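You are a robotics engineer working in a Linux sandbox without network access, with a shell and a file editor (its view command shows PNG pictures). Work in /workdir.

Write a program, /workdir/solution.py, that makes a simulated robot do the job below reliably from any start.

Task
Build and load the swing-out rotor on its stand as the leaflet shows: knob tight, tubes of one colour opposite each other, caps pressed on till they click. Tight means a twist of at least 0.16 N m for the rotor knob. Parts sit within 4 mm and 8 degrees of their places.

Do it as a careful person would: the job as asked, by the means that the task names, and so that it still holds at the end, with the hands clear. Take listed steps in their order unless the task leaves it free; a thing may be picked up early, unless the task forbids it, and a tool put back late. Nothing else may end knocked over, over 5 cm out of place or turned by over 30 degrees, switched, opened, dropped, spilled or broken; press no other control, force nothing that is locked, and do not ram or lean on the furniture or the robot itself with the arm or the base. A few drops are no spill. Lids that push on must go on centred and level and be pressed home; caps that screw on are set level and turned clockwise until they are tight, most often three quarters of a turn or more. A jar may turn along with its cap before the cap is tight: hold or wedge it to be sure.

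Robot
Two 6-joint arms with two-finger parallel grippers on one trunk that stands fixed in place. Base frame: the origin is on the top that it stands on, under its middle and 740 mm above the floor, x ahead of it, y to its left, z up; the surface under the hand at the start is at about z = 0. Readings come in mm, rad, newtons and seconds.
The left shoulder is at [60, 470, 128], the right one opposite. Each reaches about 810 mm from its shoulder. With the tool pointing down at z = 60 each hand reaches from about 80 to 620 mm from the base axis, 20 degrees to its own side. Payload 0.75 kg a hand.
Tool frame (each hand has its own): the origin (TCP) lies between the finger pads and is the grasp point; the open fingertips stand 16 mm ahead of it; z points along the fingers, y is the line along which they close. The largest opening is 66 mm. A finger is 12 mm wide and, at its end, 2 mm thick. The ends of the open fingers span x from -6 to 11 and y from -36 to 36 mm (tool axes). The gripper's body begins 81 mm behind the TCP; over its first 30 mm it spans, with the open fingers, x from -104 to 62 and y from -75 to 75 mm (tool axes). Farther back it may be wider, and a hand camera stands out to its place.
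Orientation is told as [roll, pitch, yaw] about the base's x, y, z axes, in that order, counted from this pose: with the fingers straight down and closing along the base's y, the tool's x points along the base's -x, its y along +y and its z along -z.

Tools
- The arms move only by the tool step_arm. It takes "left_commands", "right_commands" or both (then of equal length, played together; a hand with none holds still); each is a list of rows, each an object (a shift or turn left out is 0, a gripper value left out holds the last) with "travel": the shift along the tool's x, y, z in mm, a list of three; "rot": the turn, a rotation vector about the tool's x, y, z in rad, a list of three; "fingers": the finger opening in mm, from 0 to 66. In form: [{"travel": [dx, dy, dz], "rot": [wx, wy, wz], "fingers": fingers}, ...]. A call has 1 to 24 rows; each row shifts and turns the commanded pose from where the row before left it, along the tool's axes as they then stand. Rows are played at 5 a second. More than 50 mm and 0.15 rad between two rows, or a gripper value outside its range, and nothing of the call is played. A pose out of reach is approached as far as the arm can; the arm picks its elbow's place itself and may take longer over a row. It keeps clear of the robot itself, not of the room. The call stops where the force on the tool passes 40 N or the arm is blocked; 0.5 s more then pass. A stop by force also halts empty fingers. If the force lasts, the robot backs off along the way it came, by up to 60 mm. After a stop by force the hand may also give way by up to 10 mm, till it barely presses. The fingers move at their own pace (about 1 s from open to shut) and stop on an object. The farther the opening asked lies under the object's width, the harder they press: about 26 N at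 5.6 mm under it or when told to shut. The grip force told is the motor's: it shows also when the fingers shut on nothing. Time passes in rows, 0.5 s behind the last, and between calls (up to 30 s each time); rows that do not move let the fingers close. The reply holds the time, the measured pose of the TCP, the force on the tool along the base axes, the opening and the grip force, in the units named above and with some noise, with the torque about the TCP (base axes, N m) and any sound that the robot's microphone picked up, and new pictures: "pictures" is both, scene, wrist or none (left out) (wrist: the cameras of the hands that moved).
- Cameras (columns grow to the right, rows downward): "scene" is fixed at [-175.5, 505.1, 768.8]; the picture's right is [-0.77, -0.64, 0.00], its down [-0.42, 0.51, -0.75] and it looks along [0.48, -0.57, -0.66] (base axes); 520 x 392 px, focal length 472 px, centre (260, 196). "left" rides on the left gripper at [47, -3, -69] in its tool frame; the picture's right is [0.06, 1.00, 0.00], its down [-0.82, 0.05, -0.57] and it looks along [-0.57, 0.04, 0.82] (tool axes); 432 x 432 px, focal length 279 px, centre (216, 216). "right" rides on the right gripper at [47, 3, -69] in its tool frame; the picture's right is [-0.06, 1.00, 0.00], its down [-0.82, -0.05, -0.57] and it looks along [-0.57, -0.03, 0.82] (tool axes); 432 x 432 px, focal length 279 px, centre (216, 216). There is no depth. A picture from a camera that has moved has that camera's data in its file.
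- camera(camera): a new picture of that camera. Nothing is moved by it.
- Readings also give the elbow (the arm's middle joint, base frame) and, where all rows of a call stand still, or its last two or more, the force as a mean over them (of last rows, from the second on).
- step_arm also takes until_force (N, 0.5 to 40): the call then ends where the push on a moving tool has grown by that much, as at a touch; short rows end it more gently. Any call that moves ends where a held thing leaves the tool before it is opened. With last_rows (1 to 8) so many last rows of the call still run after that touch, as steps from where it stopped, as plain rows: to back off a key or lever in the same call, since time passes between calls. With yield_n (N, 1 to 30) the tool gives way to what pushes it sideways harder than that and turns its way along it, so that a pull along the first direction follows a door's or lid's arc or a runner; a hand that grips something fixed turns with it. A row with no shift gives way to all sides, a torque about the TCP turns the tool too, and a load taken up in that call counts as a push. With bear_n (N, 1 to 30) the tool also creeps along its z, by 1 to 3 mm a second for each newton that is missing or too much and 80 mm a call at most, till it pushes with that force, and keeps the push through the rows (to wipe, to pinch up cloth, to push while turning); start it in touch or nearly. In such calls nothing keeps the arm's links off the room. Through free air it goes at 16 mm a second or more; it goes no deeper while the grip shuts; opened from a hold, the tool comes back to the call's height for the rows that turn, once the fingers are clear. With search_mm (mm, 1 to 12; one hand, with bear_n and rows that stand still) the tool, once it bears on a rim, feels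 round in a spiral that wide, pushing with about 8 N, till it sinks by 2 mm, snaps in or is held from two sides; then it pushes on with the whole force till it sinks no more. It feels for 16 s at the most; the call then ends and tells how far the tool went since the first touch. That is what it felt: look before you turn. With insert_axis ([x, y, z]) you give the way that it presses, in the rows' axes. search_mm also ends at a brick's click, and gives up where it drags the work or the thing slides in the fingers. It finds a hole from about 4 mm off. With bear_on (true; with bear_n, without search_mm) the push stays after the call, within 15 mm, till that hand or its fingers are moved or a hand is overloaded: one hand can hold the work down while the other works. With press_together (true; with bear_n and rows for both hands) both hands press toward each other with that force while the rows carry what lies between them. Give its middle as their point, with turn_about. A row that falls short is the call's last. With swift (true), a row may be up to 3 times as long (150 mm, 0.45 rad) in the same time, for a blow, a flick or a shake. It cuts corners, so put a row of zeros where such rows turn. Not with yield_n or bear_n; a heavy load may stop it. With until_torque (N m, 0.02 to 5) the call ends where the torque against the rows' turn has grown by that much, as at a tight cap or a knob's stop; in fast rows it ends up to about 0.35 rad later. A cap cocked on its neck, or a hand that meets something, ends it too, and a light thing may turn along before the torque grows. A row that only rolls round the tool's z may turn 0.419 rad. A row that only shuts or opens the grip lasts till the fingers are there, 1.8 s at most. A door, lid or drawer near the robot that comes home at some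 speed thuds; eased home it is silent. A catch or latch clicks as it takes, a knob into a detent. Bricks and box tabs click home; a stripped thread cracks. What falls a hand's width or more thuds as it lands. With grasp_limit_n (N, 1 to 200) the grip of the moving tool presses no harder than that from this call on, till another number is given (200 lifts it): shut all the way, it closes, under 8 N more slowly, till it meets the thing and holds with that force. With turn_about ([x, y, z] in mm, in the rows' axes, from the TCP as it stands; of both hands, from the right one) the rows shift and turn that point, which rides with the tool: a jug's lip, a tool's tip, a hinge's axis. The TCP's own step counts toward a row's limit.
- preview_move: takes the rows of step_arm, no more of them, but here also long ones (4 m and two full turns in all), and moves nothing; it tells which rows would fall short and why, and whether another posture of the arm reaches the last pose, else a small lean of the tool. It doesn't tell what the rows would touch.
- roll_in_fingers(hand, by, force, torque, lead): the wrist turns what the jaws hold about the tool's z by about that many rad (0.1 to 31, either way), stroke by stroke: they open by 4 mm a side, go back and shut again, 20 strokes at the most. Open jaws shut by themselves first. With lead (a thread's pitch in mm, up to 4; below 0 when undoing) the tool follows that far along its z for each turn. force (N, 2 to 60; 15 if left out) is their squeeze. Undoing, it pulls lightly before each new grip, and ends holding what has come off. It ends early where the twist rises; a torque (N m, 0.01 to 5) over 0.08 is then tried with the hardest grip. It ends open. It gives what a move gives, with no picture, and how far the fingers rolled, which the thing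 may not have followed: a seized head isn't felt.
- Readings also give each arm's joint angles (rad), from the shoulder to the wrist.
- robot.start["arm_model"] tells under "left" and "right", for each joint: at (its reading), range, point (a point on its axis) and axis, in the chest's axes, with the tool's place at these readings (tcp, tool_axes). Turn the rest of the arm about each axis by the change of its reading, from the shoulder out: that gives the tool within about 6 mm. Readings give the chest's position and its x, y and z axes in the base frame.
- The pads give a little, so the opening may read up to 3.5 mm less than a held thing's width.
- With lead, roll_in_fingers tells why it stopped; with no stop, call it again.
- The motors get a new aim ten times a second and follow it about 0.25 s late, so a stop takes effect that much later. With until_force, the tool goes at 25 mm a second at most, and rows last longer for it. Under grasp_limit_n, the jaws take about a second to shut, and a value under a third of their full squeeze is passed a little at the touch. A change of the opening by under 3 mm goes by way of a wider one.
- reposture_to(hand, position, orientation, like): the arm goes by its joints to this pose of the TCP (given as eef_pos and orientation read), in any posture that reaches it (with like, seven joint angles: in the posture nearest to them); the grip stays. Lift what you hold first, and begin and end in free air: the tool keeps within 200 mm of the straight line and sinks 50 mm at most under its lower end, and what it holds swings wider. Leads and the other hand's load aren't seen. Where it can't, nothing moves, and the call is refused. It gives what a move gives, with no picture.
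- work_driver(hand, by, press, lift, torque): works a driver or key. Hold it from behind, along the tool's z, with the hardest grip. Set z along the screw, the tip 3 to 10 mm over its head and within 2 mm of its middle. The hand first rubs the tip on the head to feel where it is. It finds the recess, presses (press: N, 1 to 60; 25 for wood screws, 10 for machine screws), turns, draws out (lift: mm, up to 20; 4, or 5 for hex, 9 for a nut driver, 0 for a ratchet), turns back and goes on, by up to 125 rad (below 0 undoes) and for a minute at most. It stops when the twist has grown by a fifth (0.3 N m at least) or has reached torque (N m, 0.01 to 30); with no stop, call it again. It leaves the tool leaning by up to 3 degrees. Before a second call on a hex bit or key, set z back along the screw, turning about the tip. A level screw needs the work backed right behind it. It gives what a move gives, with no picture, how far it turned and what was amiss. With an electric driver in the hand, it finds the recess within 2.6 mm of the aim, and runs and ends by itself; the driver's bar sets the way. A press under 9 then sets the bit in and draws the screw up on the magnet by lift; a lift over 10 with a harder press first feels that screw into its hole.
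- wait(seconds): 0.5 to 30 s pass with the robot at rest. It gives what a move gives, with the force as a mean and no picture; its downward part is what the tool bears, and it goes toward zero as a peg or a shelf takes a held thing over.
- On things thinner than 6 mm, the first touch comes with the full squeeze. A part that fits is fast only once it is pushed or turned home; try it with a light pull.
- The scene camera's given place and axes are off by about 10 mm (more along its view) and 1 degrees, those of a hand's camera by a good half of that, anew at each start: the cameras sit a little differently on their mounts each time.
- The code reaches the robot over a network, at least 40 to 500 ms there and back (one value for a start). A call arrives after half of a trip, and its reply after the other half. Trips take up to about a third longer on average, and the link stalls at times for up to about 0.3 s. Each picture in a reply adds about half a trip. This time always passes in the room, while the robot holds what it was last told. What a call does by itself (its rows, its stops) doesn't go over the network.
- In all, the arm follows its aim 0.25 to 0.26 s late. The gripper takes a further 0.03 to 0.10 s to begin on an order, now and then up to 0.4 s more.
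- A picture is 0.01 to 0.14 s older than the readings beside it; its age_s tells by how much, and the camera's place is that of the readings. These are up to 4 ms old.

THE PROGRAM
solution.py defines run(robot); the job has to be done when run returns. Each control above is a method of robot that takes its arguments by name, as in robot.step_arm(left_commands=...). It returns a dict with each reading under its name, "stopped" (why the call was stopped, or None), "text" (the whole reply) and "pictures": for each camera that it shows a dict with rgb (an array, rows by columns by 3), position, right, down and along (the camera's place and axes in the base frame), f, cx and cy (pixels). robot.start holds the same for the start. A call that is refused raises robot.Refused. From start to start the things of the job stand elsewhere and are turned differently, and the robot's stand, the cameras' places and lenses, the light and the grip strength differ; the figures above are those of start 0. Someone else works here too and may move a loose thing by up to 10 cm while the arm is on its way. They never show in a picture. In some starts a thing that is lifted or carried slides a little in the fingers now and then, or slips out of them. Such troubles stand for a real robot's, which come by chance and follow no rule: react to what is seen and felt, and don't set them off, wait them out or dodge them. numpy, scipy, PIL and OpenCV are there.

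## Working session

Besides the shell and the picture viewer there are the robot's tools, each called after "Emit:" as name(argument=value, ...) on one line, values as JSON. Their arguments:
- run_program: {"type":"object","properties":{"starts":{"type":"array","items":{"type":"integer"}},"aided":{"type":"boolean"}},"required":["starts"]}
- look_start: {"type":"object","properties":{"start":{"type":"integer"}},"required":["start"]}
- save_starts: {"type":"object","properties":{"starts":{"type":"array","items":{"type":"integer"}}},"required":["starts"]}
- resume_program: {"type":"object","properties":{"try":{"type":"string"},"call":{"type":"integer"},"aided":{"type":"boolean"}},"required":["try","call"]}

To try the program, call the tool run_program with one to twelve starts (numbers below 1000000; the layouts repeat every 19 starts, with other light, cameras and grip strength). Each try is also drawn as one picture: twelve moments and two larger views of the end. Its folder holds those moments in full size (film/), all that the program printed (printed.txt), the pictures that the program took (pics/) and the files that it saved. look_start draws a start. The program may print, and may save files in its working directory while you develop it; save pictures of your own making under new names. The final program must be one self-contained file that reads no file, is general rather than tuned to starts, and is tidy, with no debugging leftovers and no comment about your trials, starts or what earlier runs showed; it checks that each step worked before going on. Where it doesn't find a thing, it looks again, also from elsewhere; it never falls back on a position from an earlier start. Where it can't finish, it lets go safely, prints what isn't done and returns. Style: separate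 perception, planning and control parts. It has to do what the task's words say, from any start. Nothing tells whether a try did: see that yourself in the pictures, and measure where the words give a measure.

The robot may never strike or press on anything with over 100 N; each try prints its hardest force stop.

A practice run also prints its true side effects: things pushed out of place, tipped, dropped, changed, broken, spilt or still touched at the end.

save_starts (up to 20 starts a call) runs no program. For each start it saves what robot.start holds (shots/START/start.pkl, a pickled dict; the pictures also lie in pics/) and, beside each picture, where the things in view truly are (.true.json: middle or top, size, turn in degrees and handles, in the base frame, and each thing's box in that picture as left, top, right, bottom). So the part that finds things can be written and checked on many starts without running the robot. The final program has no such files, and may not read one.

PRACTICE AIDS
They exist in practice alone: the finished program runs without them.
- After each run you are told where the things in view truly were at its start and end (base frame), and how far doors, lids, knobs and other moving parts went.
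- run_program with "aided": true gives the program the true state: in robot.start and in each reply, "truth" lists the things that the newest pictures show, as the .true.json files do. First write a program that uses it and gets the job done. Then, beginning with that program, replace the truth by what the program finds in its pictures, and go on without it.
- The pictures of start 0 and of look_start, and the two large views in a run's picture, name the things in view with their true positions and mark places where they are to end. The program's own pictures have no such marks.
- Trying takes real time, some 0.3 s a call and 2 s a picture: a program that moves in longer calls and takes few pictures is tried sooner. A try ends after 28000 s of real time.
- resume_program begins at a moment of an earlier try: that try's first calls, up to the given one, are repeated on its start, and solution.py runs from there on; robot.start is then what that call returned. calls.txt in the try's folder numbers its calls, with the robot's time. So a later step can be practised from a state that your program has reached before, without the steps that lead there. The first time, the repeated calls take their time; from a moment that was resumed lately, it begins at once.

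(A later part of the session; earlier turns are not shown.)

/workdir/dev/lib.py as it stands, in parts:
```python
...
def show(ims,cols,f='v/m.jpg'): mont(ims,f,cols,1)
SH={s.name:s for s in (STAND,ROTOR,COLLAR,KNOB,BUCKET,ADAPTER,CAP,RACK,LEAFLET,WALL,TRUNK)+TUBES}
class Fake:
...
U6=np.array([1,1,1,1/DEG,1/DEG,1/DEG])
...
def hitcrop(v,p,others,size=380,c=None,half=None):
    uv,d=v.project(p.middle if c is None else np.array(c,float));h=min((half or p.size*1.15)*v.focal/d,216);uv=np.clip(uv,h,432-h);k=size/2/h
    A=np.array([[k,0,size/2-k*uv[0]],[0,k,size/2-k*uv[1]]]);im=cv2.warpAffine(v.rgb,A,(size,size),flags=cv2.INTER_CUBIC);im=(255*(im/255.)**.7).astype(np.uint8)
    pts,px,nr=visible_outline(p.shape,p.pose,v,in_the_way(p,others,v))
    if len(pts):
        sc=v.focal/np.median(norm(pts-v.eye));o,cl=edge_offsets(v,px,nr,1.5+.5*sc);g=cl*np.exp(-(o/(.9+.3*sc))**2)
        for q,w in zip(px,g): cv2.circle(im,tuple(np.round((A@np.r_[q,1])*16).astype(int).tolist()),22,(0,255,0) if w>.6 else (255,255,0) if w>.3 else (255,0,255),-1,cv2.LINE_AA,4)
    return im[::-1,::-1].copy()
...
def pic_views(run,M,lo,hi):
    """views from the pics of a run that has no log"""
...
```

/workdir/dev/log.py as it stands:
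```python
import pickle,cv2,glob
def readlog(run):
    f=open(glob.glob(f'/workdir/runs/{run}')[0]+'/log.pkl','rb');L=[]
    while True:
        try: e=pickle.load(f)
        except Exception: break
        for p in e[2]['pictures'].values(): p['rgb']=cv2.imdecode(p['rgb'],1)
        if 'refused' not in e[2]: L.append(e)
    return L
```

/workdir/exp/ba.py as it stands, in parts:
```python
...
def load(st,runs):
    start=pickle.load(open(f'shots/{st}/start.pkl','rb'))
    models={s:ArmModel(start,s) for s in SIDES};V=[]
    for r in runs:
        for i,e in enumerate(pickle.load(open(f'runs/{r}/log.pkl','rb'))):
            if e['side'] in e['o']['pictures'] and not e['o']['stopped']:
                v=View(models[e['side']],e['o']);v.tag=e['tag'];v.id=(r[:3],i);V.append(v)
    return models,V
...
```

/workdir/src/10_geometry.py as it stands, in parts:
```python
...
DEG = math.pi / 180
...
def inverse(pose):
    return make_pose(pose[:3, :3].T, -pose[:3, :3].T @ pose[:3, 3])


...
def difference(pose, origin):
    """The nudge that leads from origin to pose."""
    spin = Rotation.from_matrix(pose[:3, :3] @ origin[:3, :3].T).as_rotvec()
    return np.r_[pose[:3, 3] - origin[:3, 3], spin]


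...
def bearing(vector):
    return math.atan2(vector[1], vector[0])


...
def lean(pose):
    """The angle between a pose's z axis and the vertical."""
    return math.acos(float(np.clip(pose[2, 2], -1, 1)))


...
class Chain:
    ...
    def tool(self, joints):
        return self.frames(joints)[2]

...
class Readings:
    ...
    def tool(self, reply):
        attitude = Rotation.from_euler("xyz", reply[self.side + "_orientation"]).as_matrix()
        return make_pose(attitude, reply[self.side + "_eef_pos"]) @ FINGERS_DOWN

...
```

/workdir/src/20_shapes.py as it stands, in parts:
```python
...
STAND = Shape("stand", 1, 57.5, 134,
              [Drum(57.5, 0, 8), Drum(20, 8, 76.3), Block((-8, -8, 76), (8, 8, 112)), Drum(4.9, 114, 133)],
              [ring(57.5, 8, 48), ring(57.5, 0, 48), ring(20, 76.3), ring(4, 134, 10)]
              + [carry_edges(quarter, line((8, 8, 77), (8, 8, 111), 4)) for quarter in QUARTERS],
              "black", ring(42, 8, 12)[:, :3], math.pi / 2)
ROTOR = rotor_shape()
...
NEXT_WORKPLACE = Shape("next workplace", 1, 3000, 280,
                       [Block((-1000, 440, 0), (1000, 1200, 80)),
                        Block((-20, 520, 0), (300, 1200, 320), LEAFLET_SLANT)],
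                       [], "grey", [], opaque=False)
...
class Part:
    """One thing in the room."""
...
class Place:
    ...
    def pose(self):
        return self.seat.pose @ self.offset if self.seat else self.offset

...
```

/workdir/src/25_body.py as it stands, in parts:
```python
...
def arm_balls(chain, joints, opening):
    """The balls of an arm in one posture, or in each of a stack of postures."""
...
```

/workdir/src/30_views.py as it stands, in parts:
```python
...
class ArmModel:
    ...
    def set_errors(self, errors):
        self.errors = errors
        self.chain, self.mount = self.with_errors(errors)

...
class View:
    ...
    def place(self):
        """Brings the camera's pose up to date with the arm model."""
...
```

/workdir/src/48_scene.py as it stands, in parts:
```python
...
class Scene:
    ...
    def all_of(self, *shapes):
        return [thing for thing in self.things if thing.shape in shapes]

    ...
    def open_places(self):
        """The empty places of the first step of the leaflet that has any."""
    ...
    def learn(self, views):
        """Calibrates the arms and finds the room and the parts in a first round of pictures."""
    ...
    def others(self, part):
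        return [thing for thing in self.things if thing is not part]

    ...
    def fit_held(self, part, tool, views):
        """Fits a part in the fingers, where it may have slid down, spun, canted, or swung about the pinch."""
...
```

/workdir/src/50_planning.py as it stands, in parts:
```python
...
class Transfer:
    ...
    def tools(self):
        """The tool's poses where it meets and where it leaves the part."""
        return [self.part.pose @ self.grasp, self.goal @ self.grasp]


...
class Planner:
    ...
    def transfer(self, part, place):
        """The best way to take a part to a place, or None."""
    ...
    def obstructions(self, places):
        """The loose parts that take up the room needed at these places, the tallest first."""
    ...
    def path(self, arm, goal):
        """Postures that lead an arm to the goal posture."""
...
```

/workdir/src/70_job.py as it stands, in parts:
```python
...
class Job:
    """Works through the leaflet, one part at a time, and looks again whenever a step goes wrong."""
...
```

```bash
cd /workdir && cat >> dev/lib.py <<'E'
def relearn(run):
    """a job with the calibration and first stock of a run that has no log"""
    st=int(run.split('start')[1]);j=Job(Fake(st));M={a.side:a.model for a in j.arms};f=f'exp/r{run}.pkl';SH['next workplace']=NEXT_WORKPLACE
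    if not os.path.exists(f):
        j.scene.learn(pic_views(run,M,1,102)[:35])
        pickle.dump(([(a.model.errors,a.model.table_colour) for a in j.arms],[(p.shape.name,p.pose) for p in j.scene.things],j.scene.floor),open(f,'wb'))
    E,T,j.scene.floor=pickle.load(open(f,'rb'))
    for a,(e,c) in zip(j.arms,E): a.model.set_errors(e);a.model.table_colour=c
    j.scene.things[:]=[Part(SH[n],p) for n,p in T];j.scene.stand=j.scene.all_of(STAND)[0]
    return j,M
E
cat > exp/r125.py <<'E'
exec(open('/workdir/dev/lib.py').read())
run='028_start125';j,M=relearn(run);s=j.scene;r=s.all_of(ROTOR)[0]
for p in j.planner.obstructions(s.open_places()): s.things.remove(p)
w=j.planner.transfer(r,s.open_places()[0]);print(w.arm.side,w.cost,180-lean(w.tools[1])/DEG,s.stand.foot,w.tools[1])
hold=inverse(w.grasp);ims=[]
for n in (158,169,180):
    V=pic_views(run,M,n,n+1);V[0].opening=37;V[0].place();r.pose=V[0].tool@hold
    V[1].screens=[arm_balls(M['left'].chain,V[0].joints,37)]
    f=s.fit_held(r,V[0].tool,V);r.pose=f.pose;h=inverse(V[0].tool)@f.pose
    print(n,V[0].joints,difference(h,hold)*U6,f.support,r.foot-s.stand.foot,lean(r.pose)/DEG,bearing(r.pose[:,0])/DEG);hold=h
    ims+=[hitcrop(v,r,s.others(r),480) for v in V]
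show(ims[::2]+ims[1::2],3)
E
OMP_NUM_THREADS=1 python exp/r125.py
```

```text
left 3.4998012878129465 39.99999892610336 [ 392.96 -136.28   -0.05] [[  -0.38    0.87    0.32  391.34]
 [   0.66    0.5    -0.56 -133.49]
 [  -0.64   -0.     -0.77  107.99]
 [   0.      0.      0.      1.  ]]
158 [-1.1   0.88  0.49  0.04  1.02 -0.02] [ 0.15 -0.29 -0.7  -0.04 -0.2   0.12] 0.7978199142453707 [ -1.31  -0.37 151.02] 0.37697312505216224 89.74749473312883
169 [-1.1   0.85  0.53  0.06  0.99 -0.03] [-0.12  0.4  -0.07 -0.02 -0.02  0.02] 0.8160577728329305 [  0.33   1.49 153.86] 0.3172966875392566 90.51267675559399
180 [-1.1   0.89  0.47  0.06  1.03 -0.03] [ 1.17  0.19 -1.32  0.19  4.48  0.35] 0.8171477191784589 [ -0.26   0.92 151.34] 4.743189811968911 89.83550916113776
```

View /workdir/v/m.jpg

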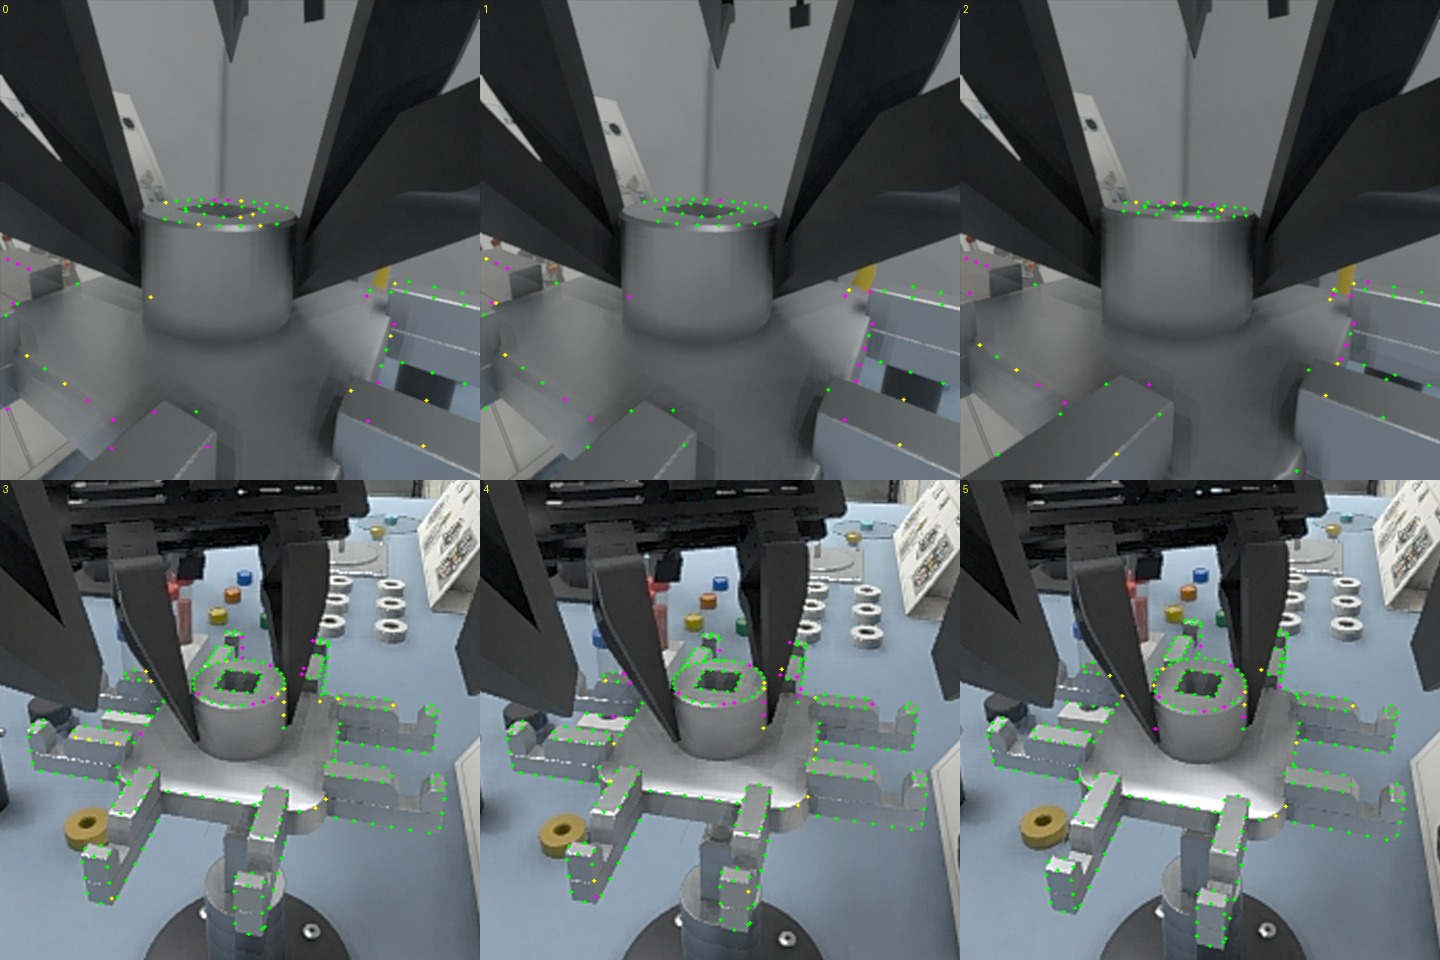

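```bash
cd /workdir; ls; wc -l src/*; cmp solution.py bak/final_028.py && echo same; ls runs 2>/dev/null | tail -15
```

```text
__pycache__
bak
build.sh
dev
exp
mont.py
pics
runs
shots
solution.py
src
start0
tagm.py
v
    22 src/00_head.py
   178 src/10_geometry.py
   314 src/20_shapes.py
    56 src/25_body.py
   145 src/30_views.py
   129 src/35_fitting.py
   165 src/40_calibration.py
   358 src/45_search.py
   269 src/48_scene.py
   485 src/50_planning.py
   206 src/60_control.py
   394 src/65_skills.py
   119 src/70_job.py
  2840 total
same
027_start116
027_start117
027_start118
027_start119
027_start120
028_start121
028_start122
028_start123
028_start124
028_start125
028_start126
028_start127
028_start128
028_start129
028_start130
```

```bash
cd /workdir; cat src/65_skills.py
```

```text
# ======================================================================================
# Control: looking around and handling parts
# ======================================================================================

# Stations high above the table, as x, y, z and the hand's heading, tilt and roll in degrees.
SURVEY = {
    "left": [(330, 260, 270, 0, 0, -30), (370, 200, 240, 0, 0, -90), (330, 190, 270, -45, 5, -110),
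             (380, 130, 260, 0, 0, -175), (270, 310, 280, 0, 0, -120), (200, 220, 270, 0, 0, -175),
             (220, 190, 280, 0, 0, -50), (200, 90, 270, 0, 0, 10), (330, 70, 250, 0, 0, 50),
             (350, 60, 230, -55, 25, 50), (310, 80, 260, 0, -10, -20), (330, 60, 230, -70, 25, 0),
             (240, 30, 270, -70, 5, -40), (280, -60, 240, -65, 30, 100), (260, 100, 220, 0, 25, -30)],
    "right": [(370, -420, 270, 0, 0, 0), (380, -390, 240, 0, 0, -55), (350, -370, 270, 0, -14, -115),
              (470, -450, 260, 0, 0, -150), (390, -410, 230, 10, 15, 10), (380, -300, 280, 0, -3, 75),
              (380, -240, 270, 30, 8, 120), (300, -220, 280, 45, -8, 135), (200, -170, 270, 0, 0, 200),
              (360, -170, 240, 0, 0, 90), (330, -190, 270, 45, -12, 0), (350, -170, 220, 90, 22, -80),
              (330, -160, 270, 0, 0, -40), (280, -110, 270, 60, 0, -160), (190, -130, 280, 70, -8, -165),
              (90, -150, 270, 0, 0, -80), (220, -150, 270, 0, 0, 20), (260, -30, 230, 60, 25, -75),
              (280, -20, 260, 65, 15, 50), (340, -40, 230, 50, 20, -110)],
}
PARKING = {"left": (330, 330, 300, 0, 0, -25), "right": (370, -410, 300, 0, 0, 10)}


def station_pose(x, y, z, *angles):
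    return shift(x, y, z) @ hand_attitude(*np.multiply(angles, DEG))


class Hands:
    """What the two arms can do together."""

    # Shifts (mm) and turns (degrees) that are tried in turn when a part does not slide in.
    FUMBLES = [(0, 0, 0), (0, 0, 0), (1.2, 0, 1), (-1.2, 0, -1), (0, 1.2, -1), (0, -1.2, 1),
               (0, 0, 4), (0, 0, -4), (1.7, 1.7, 0), (-1.7, -1.7, 0), (1.7, -1.7, 0), (-1.7, 1.7, 0)]
    # Twists in N m beyond the wrist's friction: well over what the knob needs, and the end of its thread.
    TIGHT, DEAD_STOP = 0.25, 0.4

    def __init__(self, scene, planner):
        self.scene, self.planner, self.arms = scene, planner, planner.arms

    @property
    def heard_click(self):
        """Whether a click was heard since the last grasp."""
        return any(arm.heard_click for arm in self.arms)

    # ---- moving and looking

    def travel(self, arm, joints, insist=True):
        """Takes an arm to a posture along a clear path; if need be, the other arm makes way."""
        if Chain.slack(joints) < -0.02:
            raise NoWay(f"a pose is out of the {arm.side} arm's reach")
        arm.take_hold_of_command()
        try:
            path = self.planner.path(arm, joints)
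        except NoWay:
            if not insist:
                raise
            note('no way; parking the other arm')  #dbg
            self.park(self.planner.partner(arm), insist=False)
            path = self.planner.path(arm, joints)
        arm.follow(path, HANDLING[arm.load.shape].pace if arm.load else 45)
        if not arm.command_known:
            arm.take_hold_of_command()
            arm.follow([joints])

    def travel_to(self, arm, tool, insist=True):
        self.travel(arm, arm.model.chain.solve(tool), insist)

    def park(self, arm, insist=True):
        self.travel_to(arm, station_pose(*PARKING[arm.side]), insist)

    def stand_by(self, way):
        """Takes the other arm out of the way of a transfer, if possible to where it can watch."""
        partner, lookout = self.planner.partner(way.arm), self.planner.lookout(way)
        if lookout is None:
            self.park(partner)
        else:
            self.travel(partner, lookout)

    def look(self, arm):
        view = arm.look()
        view.screens = [self.planner.partner(arm).balls]
        return view

    def look_with_both(self):
        return [self.look(arm) for arm in self.arms]

    def survey(self):
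        """Pictures of the whole table."""
        for arm in self.arms:
            self.park(arm)
        views = []
        for arm in self.arms:
            for station in SURVEY[arm.side]:
                with suppress(NoWay):
                    self.travel_to(arm, station_pose(*station))
                    views.append(self.look(arm))
            self.park(arm)
        return views

    def look_at(self, points, count, distance, elevation, ignore=()):
        """Pictures of some points from several sides."""
        views = []
        for _ in range(count):
            choices, earlier = [], [view.eye for view in views]
            for arm in self.arms:
                busy = [self.planner.partner(arm).balls]
                best = self.planner.viewpoints(arm, points, distance, elevation, busy, ignore, earlier)[:1]
                choices += [(cost, arm, joints) for cost, joints in best]
            if choices:
                _, arm, joints = min(choices, key=lambda choice: choice[0])
                with suppress(NoWay):
                    self.travel(arm, joints)
                    views.append(self.look(arm))
        return views

    def look_at_assembly(self):
        points = apply(self.scene.stand.pose, ring(70, 110, 8)[:, :3])
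        return self.look_at(points, 4, 270, 40 * DEG, self.scene.mounted(STAND, *self.scene.KINDS))

    # ---- gripping and letting go

    def close_in(self, arm, tool):
        """Brings the open fingers round a part, once they are well lined up before it."""
        for _ in range(3):
            arm.glide(tool @ shift(z=-22))
            if norm((inverse(tool) @ arm.tool)[:2, 3]) < 4:
                break
            note('NB lined up badly', (inverse(tool) @ arm.tool)[:3, 3])  #dbg
            arm.glide(tool @ shift(z=-STANDOFF))
            arm.take_hold_of_command()
        arm.glide(tool, 10)

    def check_before_touching(self, arm, part):
        """Measures a part from close by, and makes sure that nothing has been moved."""
        views = self.look_with_both()
        fit = self.scene.fit_loose(part, [views[self.arms.index(arm)]])
        note(' refit', difference(fit.pose, part.pose) * U6, fit.support, fit.evidence); snap('take', views, part.shape, fit.pose, self.scene.things)  #dbg
        note(' others', [(p.shape.name, round(f.support, 2), f.evidence) for p in self.scene.loose() for f in [self.scene.fit_loose(p, views)] if f.support < .5 and f.evidence > 15])  #dbg
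        expected, part.pose = Part(part.shape, part.pose), fit.pose
        if fit.support < 0.45 or norm(part.middle - expected.middle) > 10:
            raise Trouble(f"the {part.shape.name} is not where it was")
        vanished = self.scene.vanished(views)
        if vanished:
            raise Trouble(f"a {vanished[0].shape.name} has been moved")
        if norm(part.top - expected.top) > 14:
            raise Outdated(f"the {part.shape.name} points another way")

    def tug(self, way):
        """Drags a part along the table and leaves it there."""
        arm, part, expected = way.arm, way.part, way.part.middle
        note('NB TUG', part.shape.name, part.middle, arm.side, (way.tools[1] - way.tools[0])[:3, 3], way.cost)  #dbg
        self.park(self.planner.partner(arm))
        self.travel_to(arm, way.tools[0] @ shift(z=-STANDOFF))
        self.check_before_touching(arm, part)
        start, end = shift(*part.middle - expected) @ way.tools
        arm.grip(HANDLING[part.shape].width + SPREAD_TO_TAKE)
        self.close_in(arm, start)
        arm.grip(0)
        arm.glide(end, 8, free=False)
        self.let_go(arm)

    def grasp(self, way):
        """Grips the part of a transfer, and checks that it is between the fingers."""
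        arm, part = way.arm, way.part
        note('TAKE', part.shape.name, part.middle, 'lean', round(lean(part.pose) / DEG), arm.side, 'tilt', round(math.acos(-way.grasp[2, 2]) / DEG), 'cost', way.cost, 'to', way.goal[:3, 3])  #dbg
        self.stand_by(way)
        self.travel_to(arm, way.drag @ part.pose @ way.grasp @ shift(z=-STANDOFF))
        self.check_before_touching(arm, part)
        for listener in self.arms:
            listener.heard_click = False
        part.pose = way.drag @ part.pose
        tool = part.pose @ way.grasp
        arm.grip(HANDLING[part.shape].width + SPREAD_TO_TAKE)
        self.close_in(arm, tool)
        note(' at grasp', difference(arm.tool, tool) * U6)  #dbg
        if norm(difference(arm.tool, tool)[:3]) > 7:
            raise Trouble(f"the fingers did not get round the {part.shape.name}")
        arm.grip(0)
        note(' closed', arm.opening, arm.reply[arm.side + '_finger_force'], difference(arm.tool, tool) * U6)  #dbg
        if not arm.grips(part.shape):
            raise Trouble(f"the fingers missed the {part.shape.name}")
        centred = shift(y=-(inverse(arm.tool) @ tool)[1, 3])  # the closing fingers take the part to their middle
        arm.load, arm.hold = part, centred @ inverse(arm.tool) @ part.pose
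        arm.lags.load_changed()

    def lift(self, arm):
        part = arm.load
        along = part.pose[:3, 2] if lean(part.pose) < 0.2 else UP
        arm.glide(shift(*lift_for(part) * along) @ arm.tool, 12)

    def let_go(self, arm):
        """Opens the fingers and draws them back."""
        arm.load = None
        arm.lags.load_changed()
        arm.grip(max(arm.opening, 20) + 1 + SPREAD_TO_LEAVE)
        for retreat in (arm.tool @ shift(z=-STANDOFF), shift(z=STANDOFF) @ arm.tool):
            with suppress(NoWay):
                arm.glide(retreat)
                break
        arm.grip(WIDE_OPEN)

    def observe_load(self, arm):
        """Measures how the part sits in the fingers."""
        part, views = arm.load, self.look_with_both()
        fit = self.scene.fit_held(part, arm.tool, views)
        note('  held', difference(inverse(arm.tool) @ fit.pose, arm.hold) * U6, round(fit.support, 2), fit.evidence, arm.opening); snap('held', views, part.shape, fit.pose, self.scene.things)  #dbg
        if fit.support > 0.35:
            part.pose, arm.hold = fit.pose, inverse(arm.tool) @ fit.pose
        return views

    # ---- putting parts in their places

    def carry_to(self, arm, pose, pace=10.0, free=True):
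        """Moves the held part straight to a pose; returns how far off it ends."""
        arm.glide(pose @ inverse(arm.hold), pace, free)
        note('  moved', round(pose[2, 3], 1), difference(arm.load.pose, pose) * U6, 'F', arm.reply[arm.side + '_force'])  #dbg
        return arm.load.foot - pose[:3, 3]

    def bring_over(self, way):
        """Carries the part over its place and measures both; returns the transfer as it must go on."""
        arm, seat = way.arm, way.place.seat
        if seat and way.part.shape is KNOB:
            wrist = arm.model.chain.solve(way.goal @ inverse(arm.hold))[5]
            way = replace(way, place=way.place.turned(wrist + WRIST_STROKE))
        self.travel_to(arm, shift(z=way.hover) @ way.goal @ inverse(arm.hold))
        views = self.observe_load(arm)
        if seat:
            self.scene.refit_mounted(seat, views)
        if norm(difference(inverse(arm.hold), way.grasp)[3:]) > 7 * DEG:
            name, way = way.part.shape.name, None if way.part.shape is KNOB and seat else self.planner.adapted(way)
            if way is None:
                raise NoWay(f"the {name} has turned too far in the fingers")
            self.stand_by(way)
            self.travel_to(arm, shift(z=way.hover) @ way.goal @ inverse(arm.hold))
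            self.observe_load(arm)
        return way

    def put_down(self, way):
        """Sets the held part on the table, and checks that it stays there."""
        way = self.bring_over(way)
        self.carry_to(way.arm, shift(z=way.hover - 14) @ way.goal)
        self.lower(way.arm, way.goal, [*np.arange(way.hover - 32, 8, -20), -1.5])
        if way.part.foot[2] > way.goal[2, 3] + 14:
            self.carry_to(way.arm, shift(z=way.hover) @ way.goal, free=False)
            raise NoWay(f"the {way.part.shape.name} cannot be set down there")
        self.let_go(way.arm)
        way.part.pose = way.goal
        fit = self.scene.fit_loose(way.part, self.look_with_both())
        note(' PUT', difference(fit.pose, way.goal) * U6, fit.support)  #dbg
        if fit.support < 0.45:
            raise Trouble(f"the {way.part.shape.name} did not stay where it was put")
        way.part.pose = fit.pose

    def lower(self, arm, goal, heights):
        """Lowers the held part to these heights over a goal; tells whether nothing stopped it."""
        return all(self.carry_to(arm, shift(z=height) @ goal, 8, free=False)[2] < 6.5 for height in heights)

    def slide_in(self, arm, goal):
        """Lowers the held part into its place; tells whether it went all the way."""
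        handling = HANDLING[arm.load.shape]
        for _ in range(3):
            self.carry_to(arm, shift(z=handling.hover - 8) @ goal)
            miss = self.carry_to(arm, shift(z=handling.entry + 4) @ goal, 8)
            if miss[2] > 14:
                return False
            if norm(miss[:2]) < 1.3:
                break
            self.carry_to(arm, shift(z=handling.hover) @ goal)
        stages = {max(handling.entry - 11, handling.release), min(handling.entry, 16), handling.release}
        home = goal[2, 3] + handling.release
        if not self.lower(arm, goal, sorted(stages, reverse=True)):
            return arm.load.foot[2] < home + handling.shortfall
        self.observe_load(arm)
        if arm.load.foot[2] > home + 3.5:
            self.carry_to(arm, shift(z=handling.release - 3) @ goal, 8, free=False)
        return arm.load.foot[2] < home + handling.shortfall

    def insert(self, way):
        """Brings the held part into its place; returns the transfer as it was carried out."""
        way = self.bring_over(way)
        for x, y, spin in self.FUMBLES:
            if self.slide_in(way.arm, shift(x, y) @ way.goal @ turn("z", spin * DEG)) or self.heard_click:
                return way
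            note(' BLOCKED')  #dbg
            self.carry_to(way.arm, shift(z=way.hover) @ way.goal, free=False)
            way = self.bring_over(way)
        raise Trouble(f"the {way.part.shape.name} does not go into its place")

    def tighten(self, arm, friction):
        """Turns the seated knob on in small steps until it stops; tells whether it took enough twist."""
        twists = [0.0]
        while len(twists) < 20 and twists[-1] < self.DEAD_STOP:
            arm.roll(0.025)
            twists.append(arm.twist - friction)
            note(' step', arm.twist, friction)  #dbg
        return max(twists) > self.TIGHT

    def screw_down(self, arm):
        """Turns the gripped knob clockwise, stroke by stroke; tells whether it became tight."""
        friction = 0.12
        for _ in range(10):
            if arm.roll(WRIST_STROKE - arm.joints[5], 0.15, until_torque=0.2):
                friction = np.clip(arm.twist, 0.08, friction + 0.04)
                note('stroke', arm.twist, arm.load.foot - self.scene.stand.foot)  #dbg
            elif self.tighten(arm, friction):
                return True
            knob, arm.load = arm.load, None
            arm.grip(52)
            arm.roll(-WRIST_STROKE - arm.joints[5])
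            arm.load, arm.hold = knob, inverse(arm.tool) @ knob.pose
            arm.grip(0)
        return False

    def press_home(self, arm):
        """Presses the gripped cap harder and harder; tells whether it clicked."""
        for force in (12, 17, 22):
            if not self.heard_click:
                arm.bear_down(force)
                note(' press', force, arm.load.foot - arm.load.seat.foot, arm.reply[arm.side + '_force'])  #dbg
        arm.bear_down(0)
        return self.heard_click

    def centre_bucket(self, arm):
        """Eases a bucket and the rotor, by the gripped cap, into the middle of their play."""
        stand, skew = self.scene.stand.pose, self.scene.skew(arm.load)
        note(' skew', skew / DEG)  #dbg
        if abs(skew) > DEG:
            self.carry_to(arm, stand @ turn("z", -skew) @ inverse(stand) @ arm.load.pose, 2, free=False)

    def finish_mounting(self, way):
        """Fastens the gripped part if it needs that, lets go, and sees whether it sits right."""
        arm, part = way.arm, way.part
        part.seat = way.place.seat
        try:
            if part.shape is KNOB:
                part.fastened = self.screw_down(arm)
            if part.shape is CAP and (part.fastened or self.press_home(arm)):
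                self.centre_bucket(arm)
        finally:
            self.let_go(arm)
            part.pose = way.goal
            part.fastened |= part.shape is CAP and self.heard_click

        def seen_in_place(views):
            return self.scene.settle_on(part, way.place, views, 0.45) and sits_right(part.pose, way.place)

        top = apply(way.goal, [[0, 0, part.shape.height]])
        seen = seen_in_place(self.look_with_both()) or seen_in_place(self.look_at(top, 3, 200, 45 * DEG, [part]))
        part.fastened &= part.seat is not None and part.foot[2] - way.goal[2, 3] < 2.5
        if not (seen or part.fastened):
            part.seat = None
            raise Trouble(f"the {part.shape.name} does not sit right")

    def carry_out(self, way):
        """Takes a part to its place; if that fails with the part in hand, puts it back."""
        arm, origin = way.arm, Place(way.part.shape, None, way.part.pose)
        self.grasp(way)
        if way.part.seat is None:
            try:
                self.lift(arm)
                if way.place.seat is None:
                    self.put_down(way)
                    return
                way = self.insert(way)
            except Trouble as trouble:  #dbg
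                note('TROUBLE in hand' if arm.load else 'TROUBLE', trouble)  #dbg
                if not self.heard_click: arm.load and self.put_away(replace(way, place=origin)); raise  #dbg
            except Trouble:
                if not self.heard_click:
                    if arm.load:
                        self.put_away(replace(way, place=origin))
                    raise
        self.finish_mounting(way)

    def put_away(self, way):
        """Leaves the held part at the place of this transfer, or else anywhere on the table."""
        with suppress(NoWay):
            way.arm.glide(shift(z=20) @ way.arm.tool)
        for place in [way.place, *self.planner.resting_places(way.part), *self.planner.landings(way.arm)]:
            choice = self.planner.adapted(replace(way, place=place))
            with suppress(NoWay):
                if choice:
                    self.put_down(choice)
                    return
        self.lower(way.arm, way.part.pose, np.arange(-10, -way.part.middle[2] - 20, -10))

    def stand_clear(self):
        """Frees both hands and parks them."""
        for arm in self.arms:
            if arm.opening < WIDE_OPEN - 3:
                self.let_go(arm)
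        for arm in self.arms:
            self.park(arm)
```

```bash
cd /workdir; cat src/70_job.py
```

```text
# ======================================================================================
# The job
# ======================================================================================

class Job:
    """Works through the leaflet, one part at a time, and looks again whenever a step goes wrong."""

    MOST_STEPS = 70
    MOST_TROUBLES = 16
    MOST_SKEW = 1.6 * DEG

    def __init__(self, robot):
        self.robot = robot
        self.arms = [Arm(robot, side) for side in SIDES]
        self.scene = Scene([arm.model for arm in self.arms])
        self.planner = Planner(self.scene, self.arms)
        self.hands = Hands(self.scene, self.planner)
        self.regripped = []  # mounted parts that were gripped again, once for each time
        self.askew = []  # mounted parts that the last inspection showed out of place
        self.stock_known = False
        self.troubles = 0

    def take_stock(self):
        """Finds all parts, if need be by looking into the corners that the survey leaves out."""
        scene = self.scene
        views = self.hands.survey()
        if scene.stand is None:
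            scene.learn(views)
        else:
            scene.update(views)
        if scene.missing() and scene.mounted(ROTOR):
            views += self.hands.look_at_assembly()
            scene.update(views)
        examined, corners = [], []
        while scene.missing() and len(corners) < 6:
            hints = [hint.part for hint in scene.hints
                     if scene.could_be(hint.part) and all(norm(point - hint.part.middle) > 35 for point in examined)]
            note('missing', [s.name for s in scene.missing()], [(h.part.shape.name, *h.part.middle.round().astype(int).tolist(), round(lean(h.part.pose) / DEG), round(h.support, 2), round(h.merit, 2)) for h in scene.hints[:3]])  #dbg
            if hints and len(examined) < 2 + len(corners):
                examined.append(hints[0].middle)
                views += self.hands.look_at(apply(hints[0].pose, hints[0].shape.colour_points), 3, 190, 55 * DEG)
            else:
                corners.append(self.planner.blind_spot(scene.unseen_floor(views), corners))
                views += self.hands.look_at(corners[-1][None], 3, 290, 60 * DEG)
            scene.update(views, examined)
        self.stock_known = True
        note('STOCK', [(p.shape.name, *p.middle.round().astype(int).tolist(), round(lean(p.pose) / DEG)) for p in scene.loose()])  #dbg

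    def next_transfer(self):
        """What to do next, or None when nothing is left."""
        scene = self.scene
        way = first_of(map(self.second_grip, scene.unfastened()))
        if way:
            return way
        if scene.open_places():
            return self.planner.next_transfer(scene.open_places())
        self.askew = scene.inspect(self.hands.look_at_assembly())
        note('SKEW', np.array([scene.skew(cap) / DEG for cap in scene.mounted(CAP)]))  #dbg
        return first_of(self.second_grip(cap) for cap in scene.mounted(CAP) if abs(scene.skew(cap)) > self.MOST_SKEW)

    def second_grip(self, part):
        """A way to grip a mounted part again, or None if that has been tried enough."""
        return self.planner.transfer(part, self.scene.place_of(part)) if self.regripped.count(part) < 3 else None

    def perform(self, way):
        if isinstance(way, Tug):
            self.hands.tug(way)
            self.stock_known = False
        else:
            if way.part.seat:
                self.regripped.append(way.part)
            self.hands.carry_out(way)

    def learn_from(self, trouble, way):
        """Drops what a trouble has put in doubt, and makes the next attempt a different one."""
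        print("Trouble:", trouble)
        self.troubles += 1
        self.stock_known = isinstance(trouble, Outdated)
        if way and not way.part.fastened and (isinstance(trouble, Slip) or way.part.seat):
            self.scene.things.remove(way.part)
        if way and not isinstance(trouble, (Slip, Outdated)):
            self.planner.mishaps[way.arm] += way.tools

    def work(self):
        """Goes on until nothing is left to do, or too much has gone wrong."""
        for _ in range(self.MOST_STEPS):
            way = None
            try:
                if not self.stock_known:
                    self.hands.stand_clear()
                    self.take_stock()
                way = self.next_transfer()
                if way is None:
                    return
                self.perform(way)
            except (Trouble, self.robot.Refused) as trouble:
                self.learn_from(trouble, way)
                if self.troubles > self.MOST_TROUBLES:
                    return

    def undone(self):
        """What is left to do, in words."""
        lacking = {shape: shape.number - len(self.scene.mounted(shape)) for step in LEAFLET_STEPS for shape in step[0]}
        return ([f"{count} x {shape.name} not in place" for shape, count in lacking.items() if count]
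                + [f"{part.shape.name} not fastened" for part in self.scene.unfastened()]
                + [f"{part.shape.name} does not sit right" for part in self.askew])


def run(robot):
    job = Job(robot)
    try:
        job.work()
    except Exception as error:  # whatever it is, the hands must still let go and stand clear
        print("Stopped by an error:", repr(error))
        print('CRASH',' < '.join(f'{f.name}:{f.lineno}' for f in __import__('traceback').extract_tb(error.__traceback__)[::-1]))  #dbg
    with suppress(Trouble, robot.Refused):
        job.hands.stand_clear()
    undone = job.undone()
    print("Not done: " + "; ".join(undone) if undone else "The rotor is built and loaded.")
```

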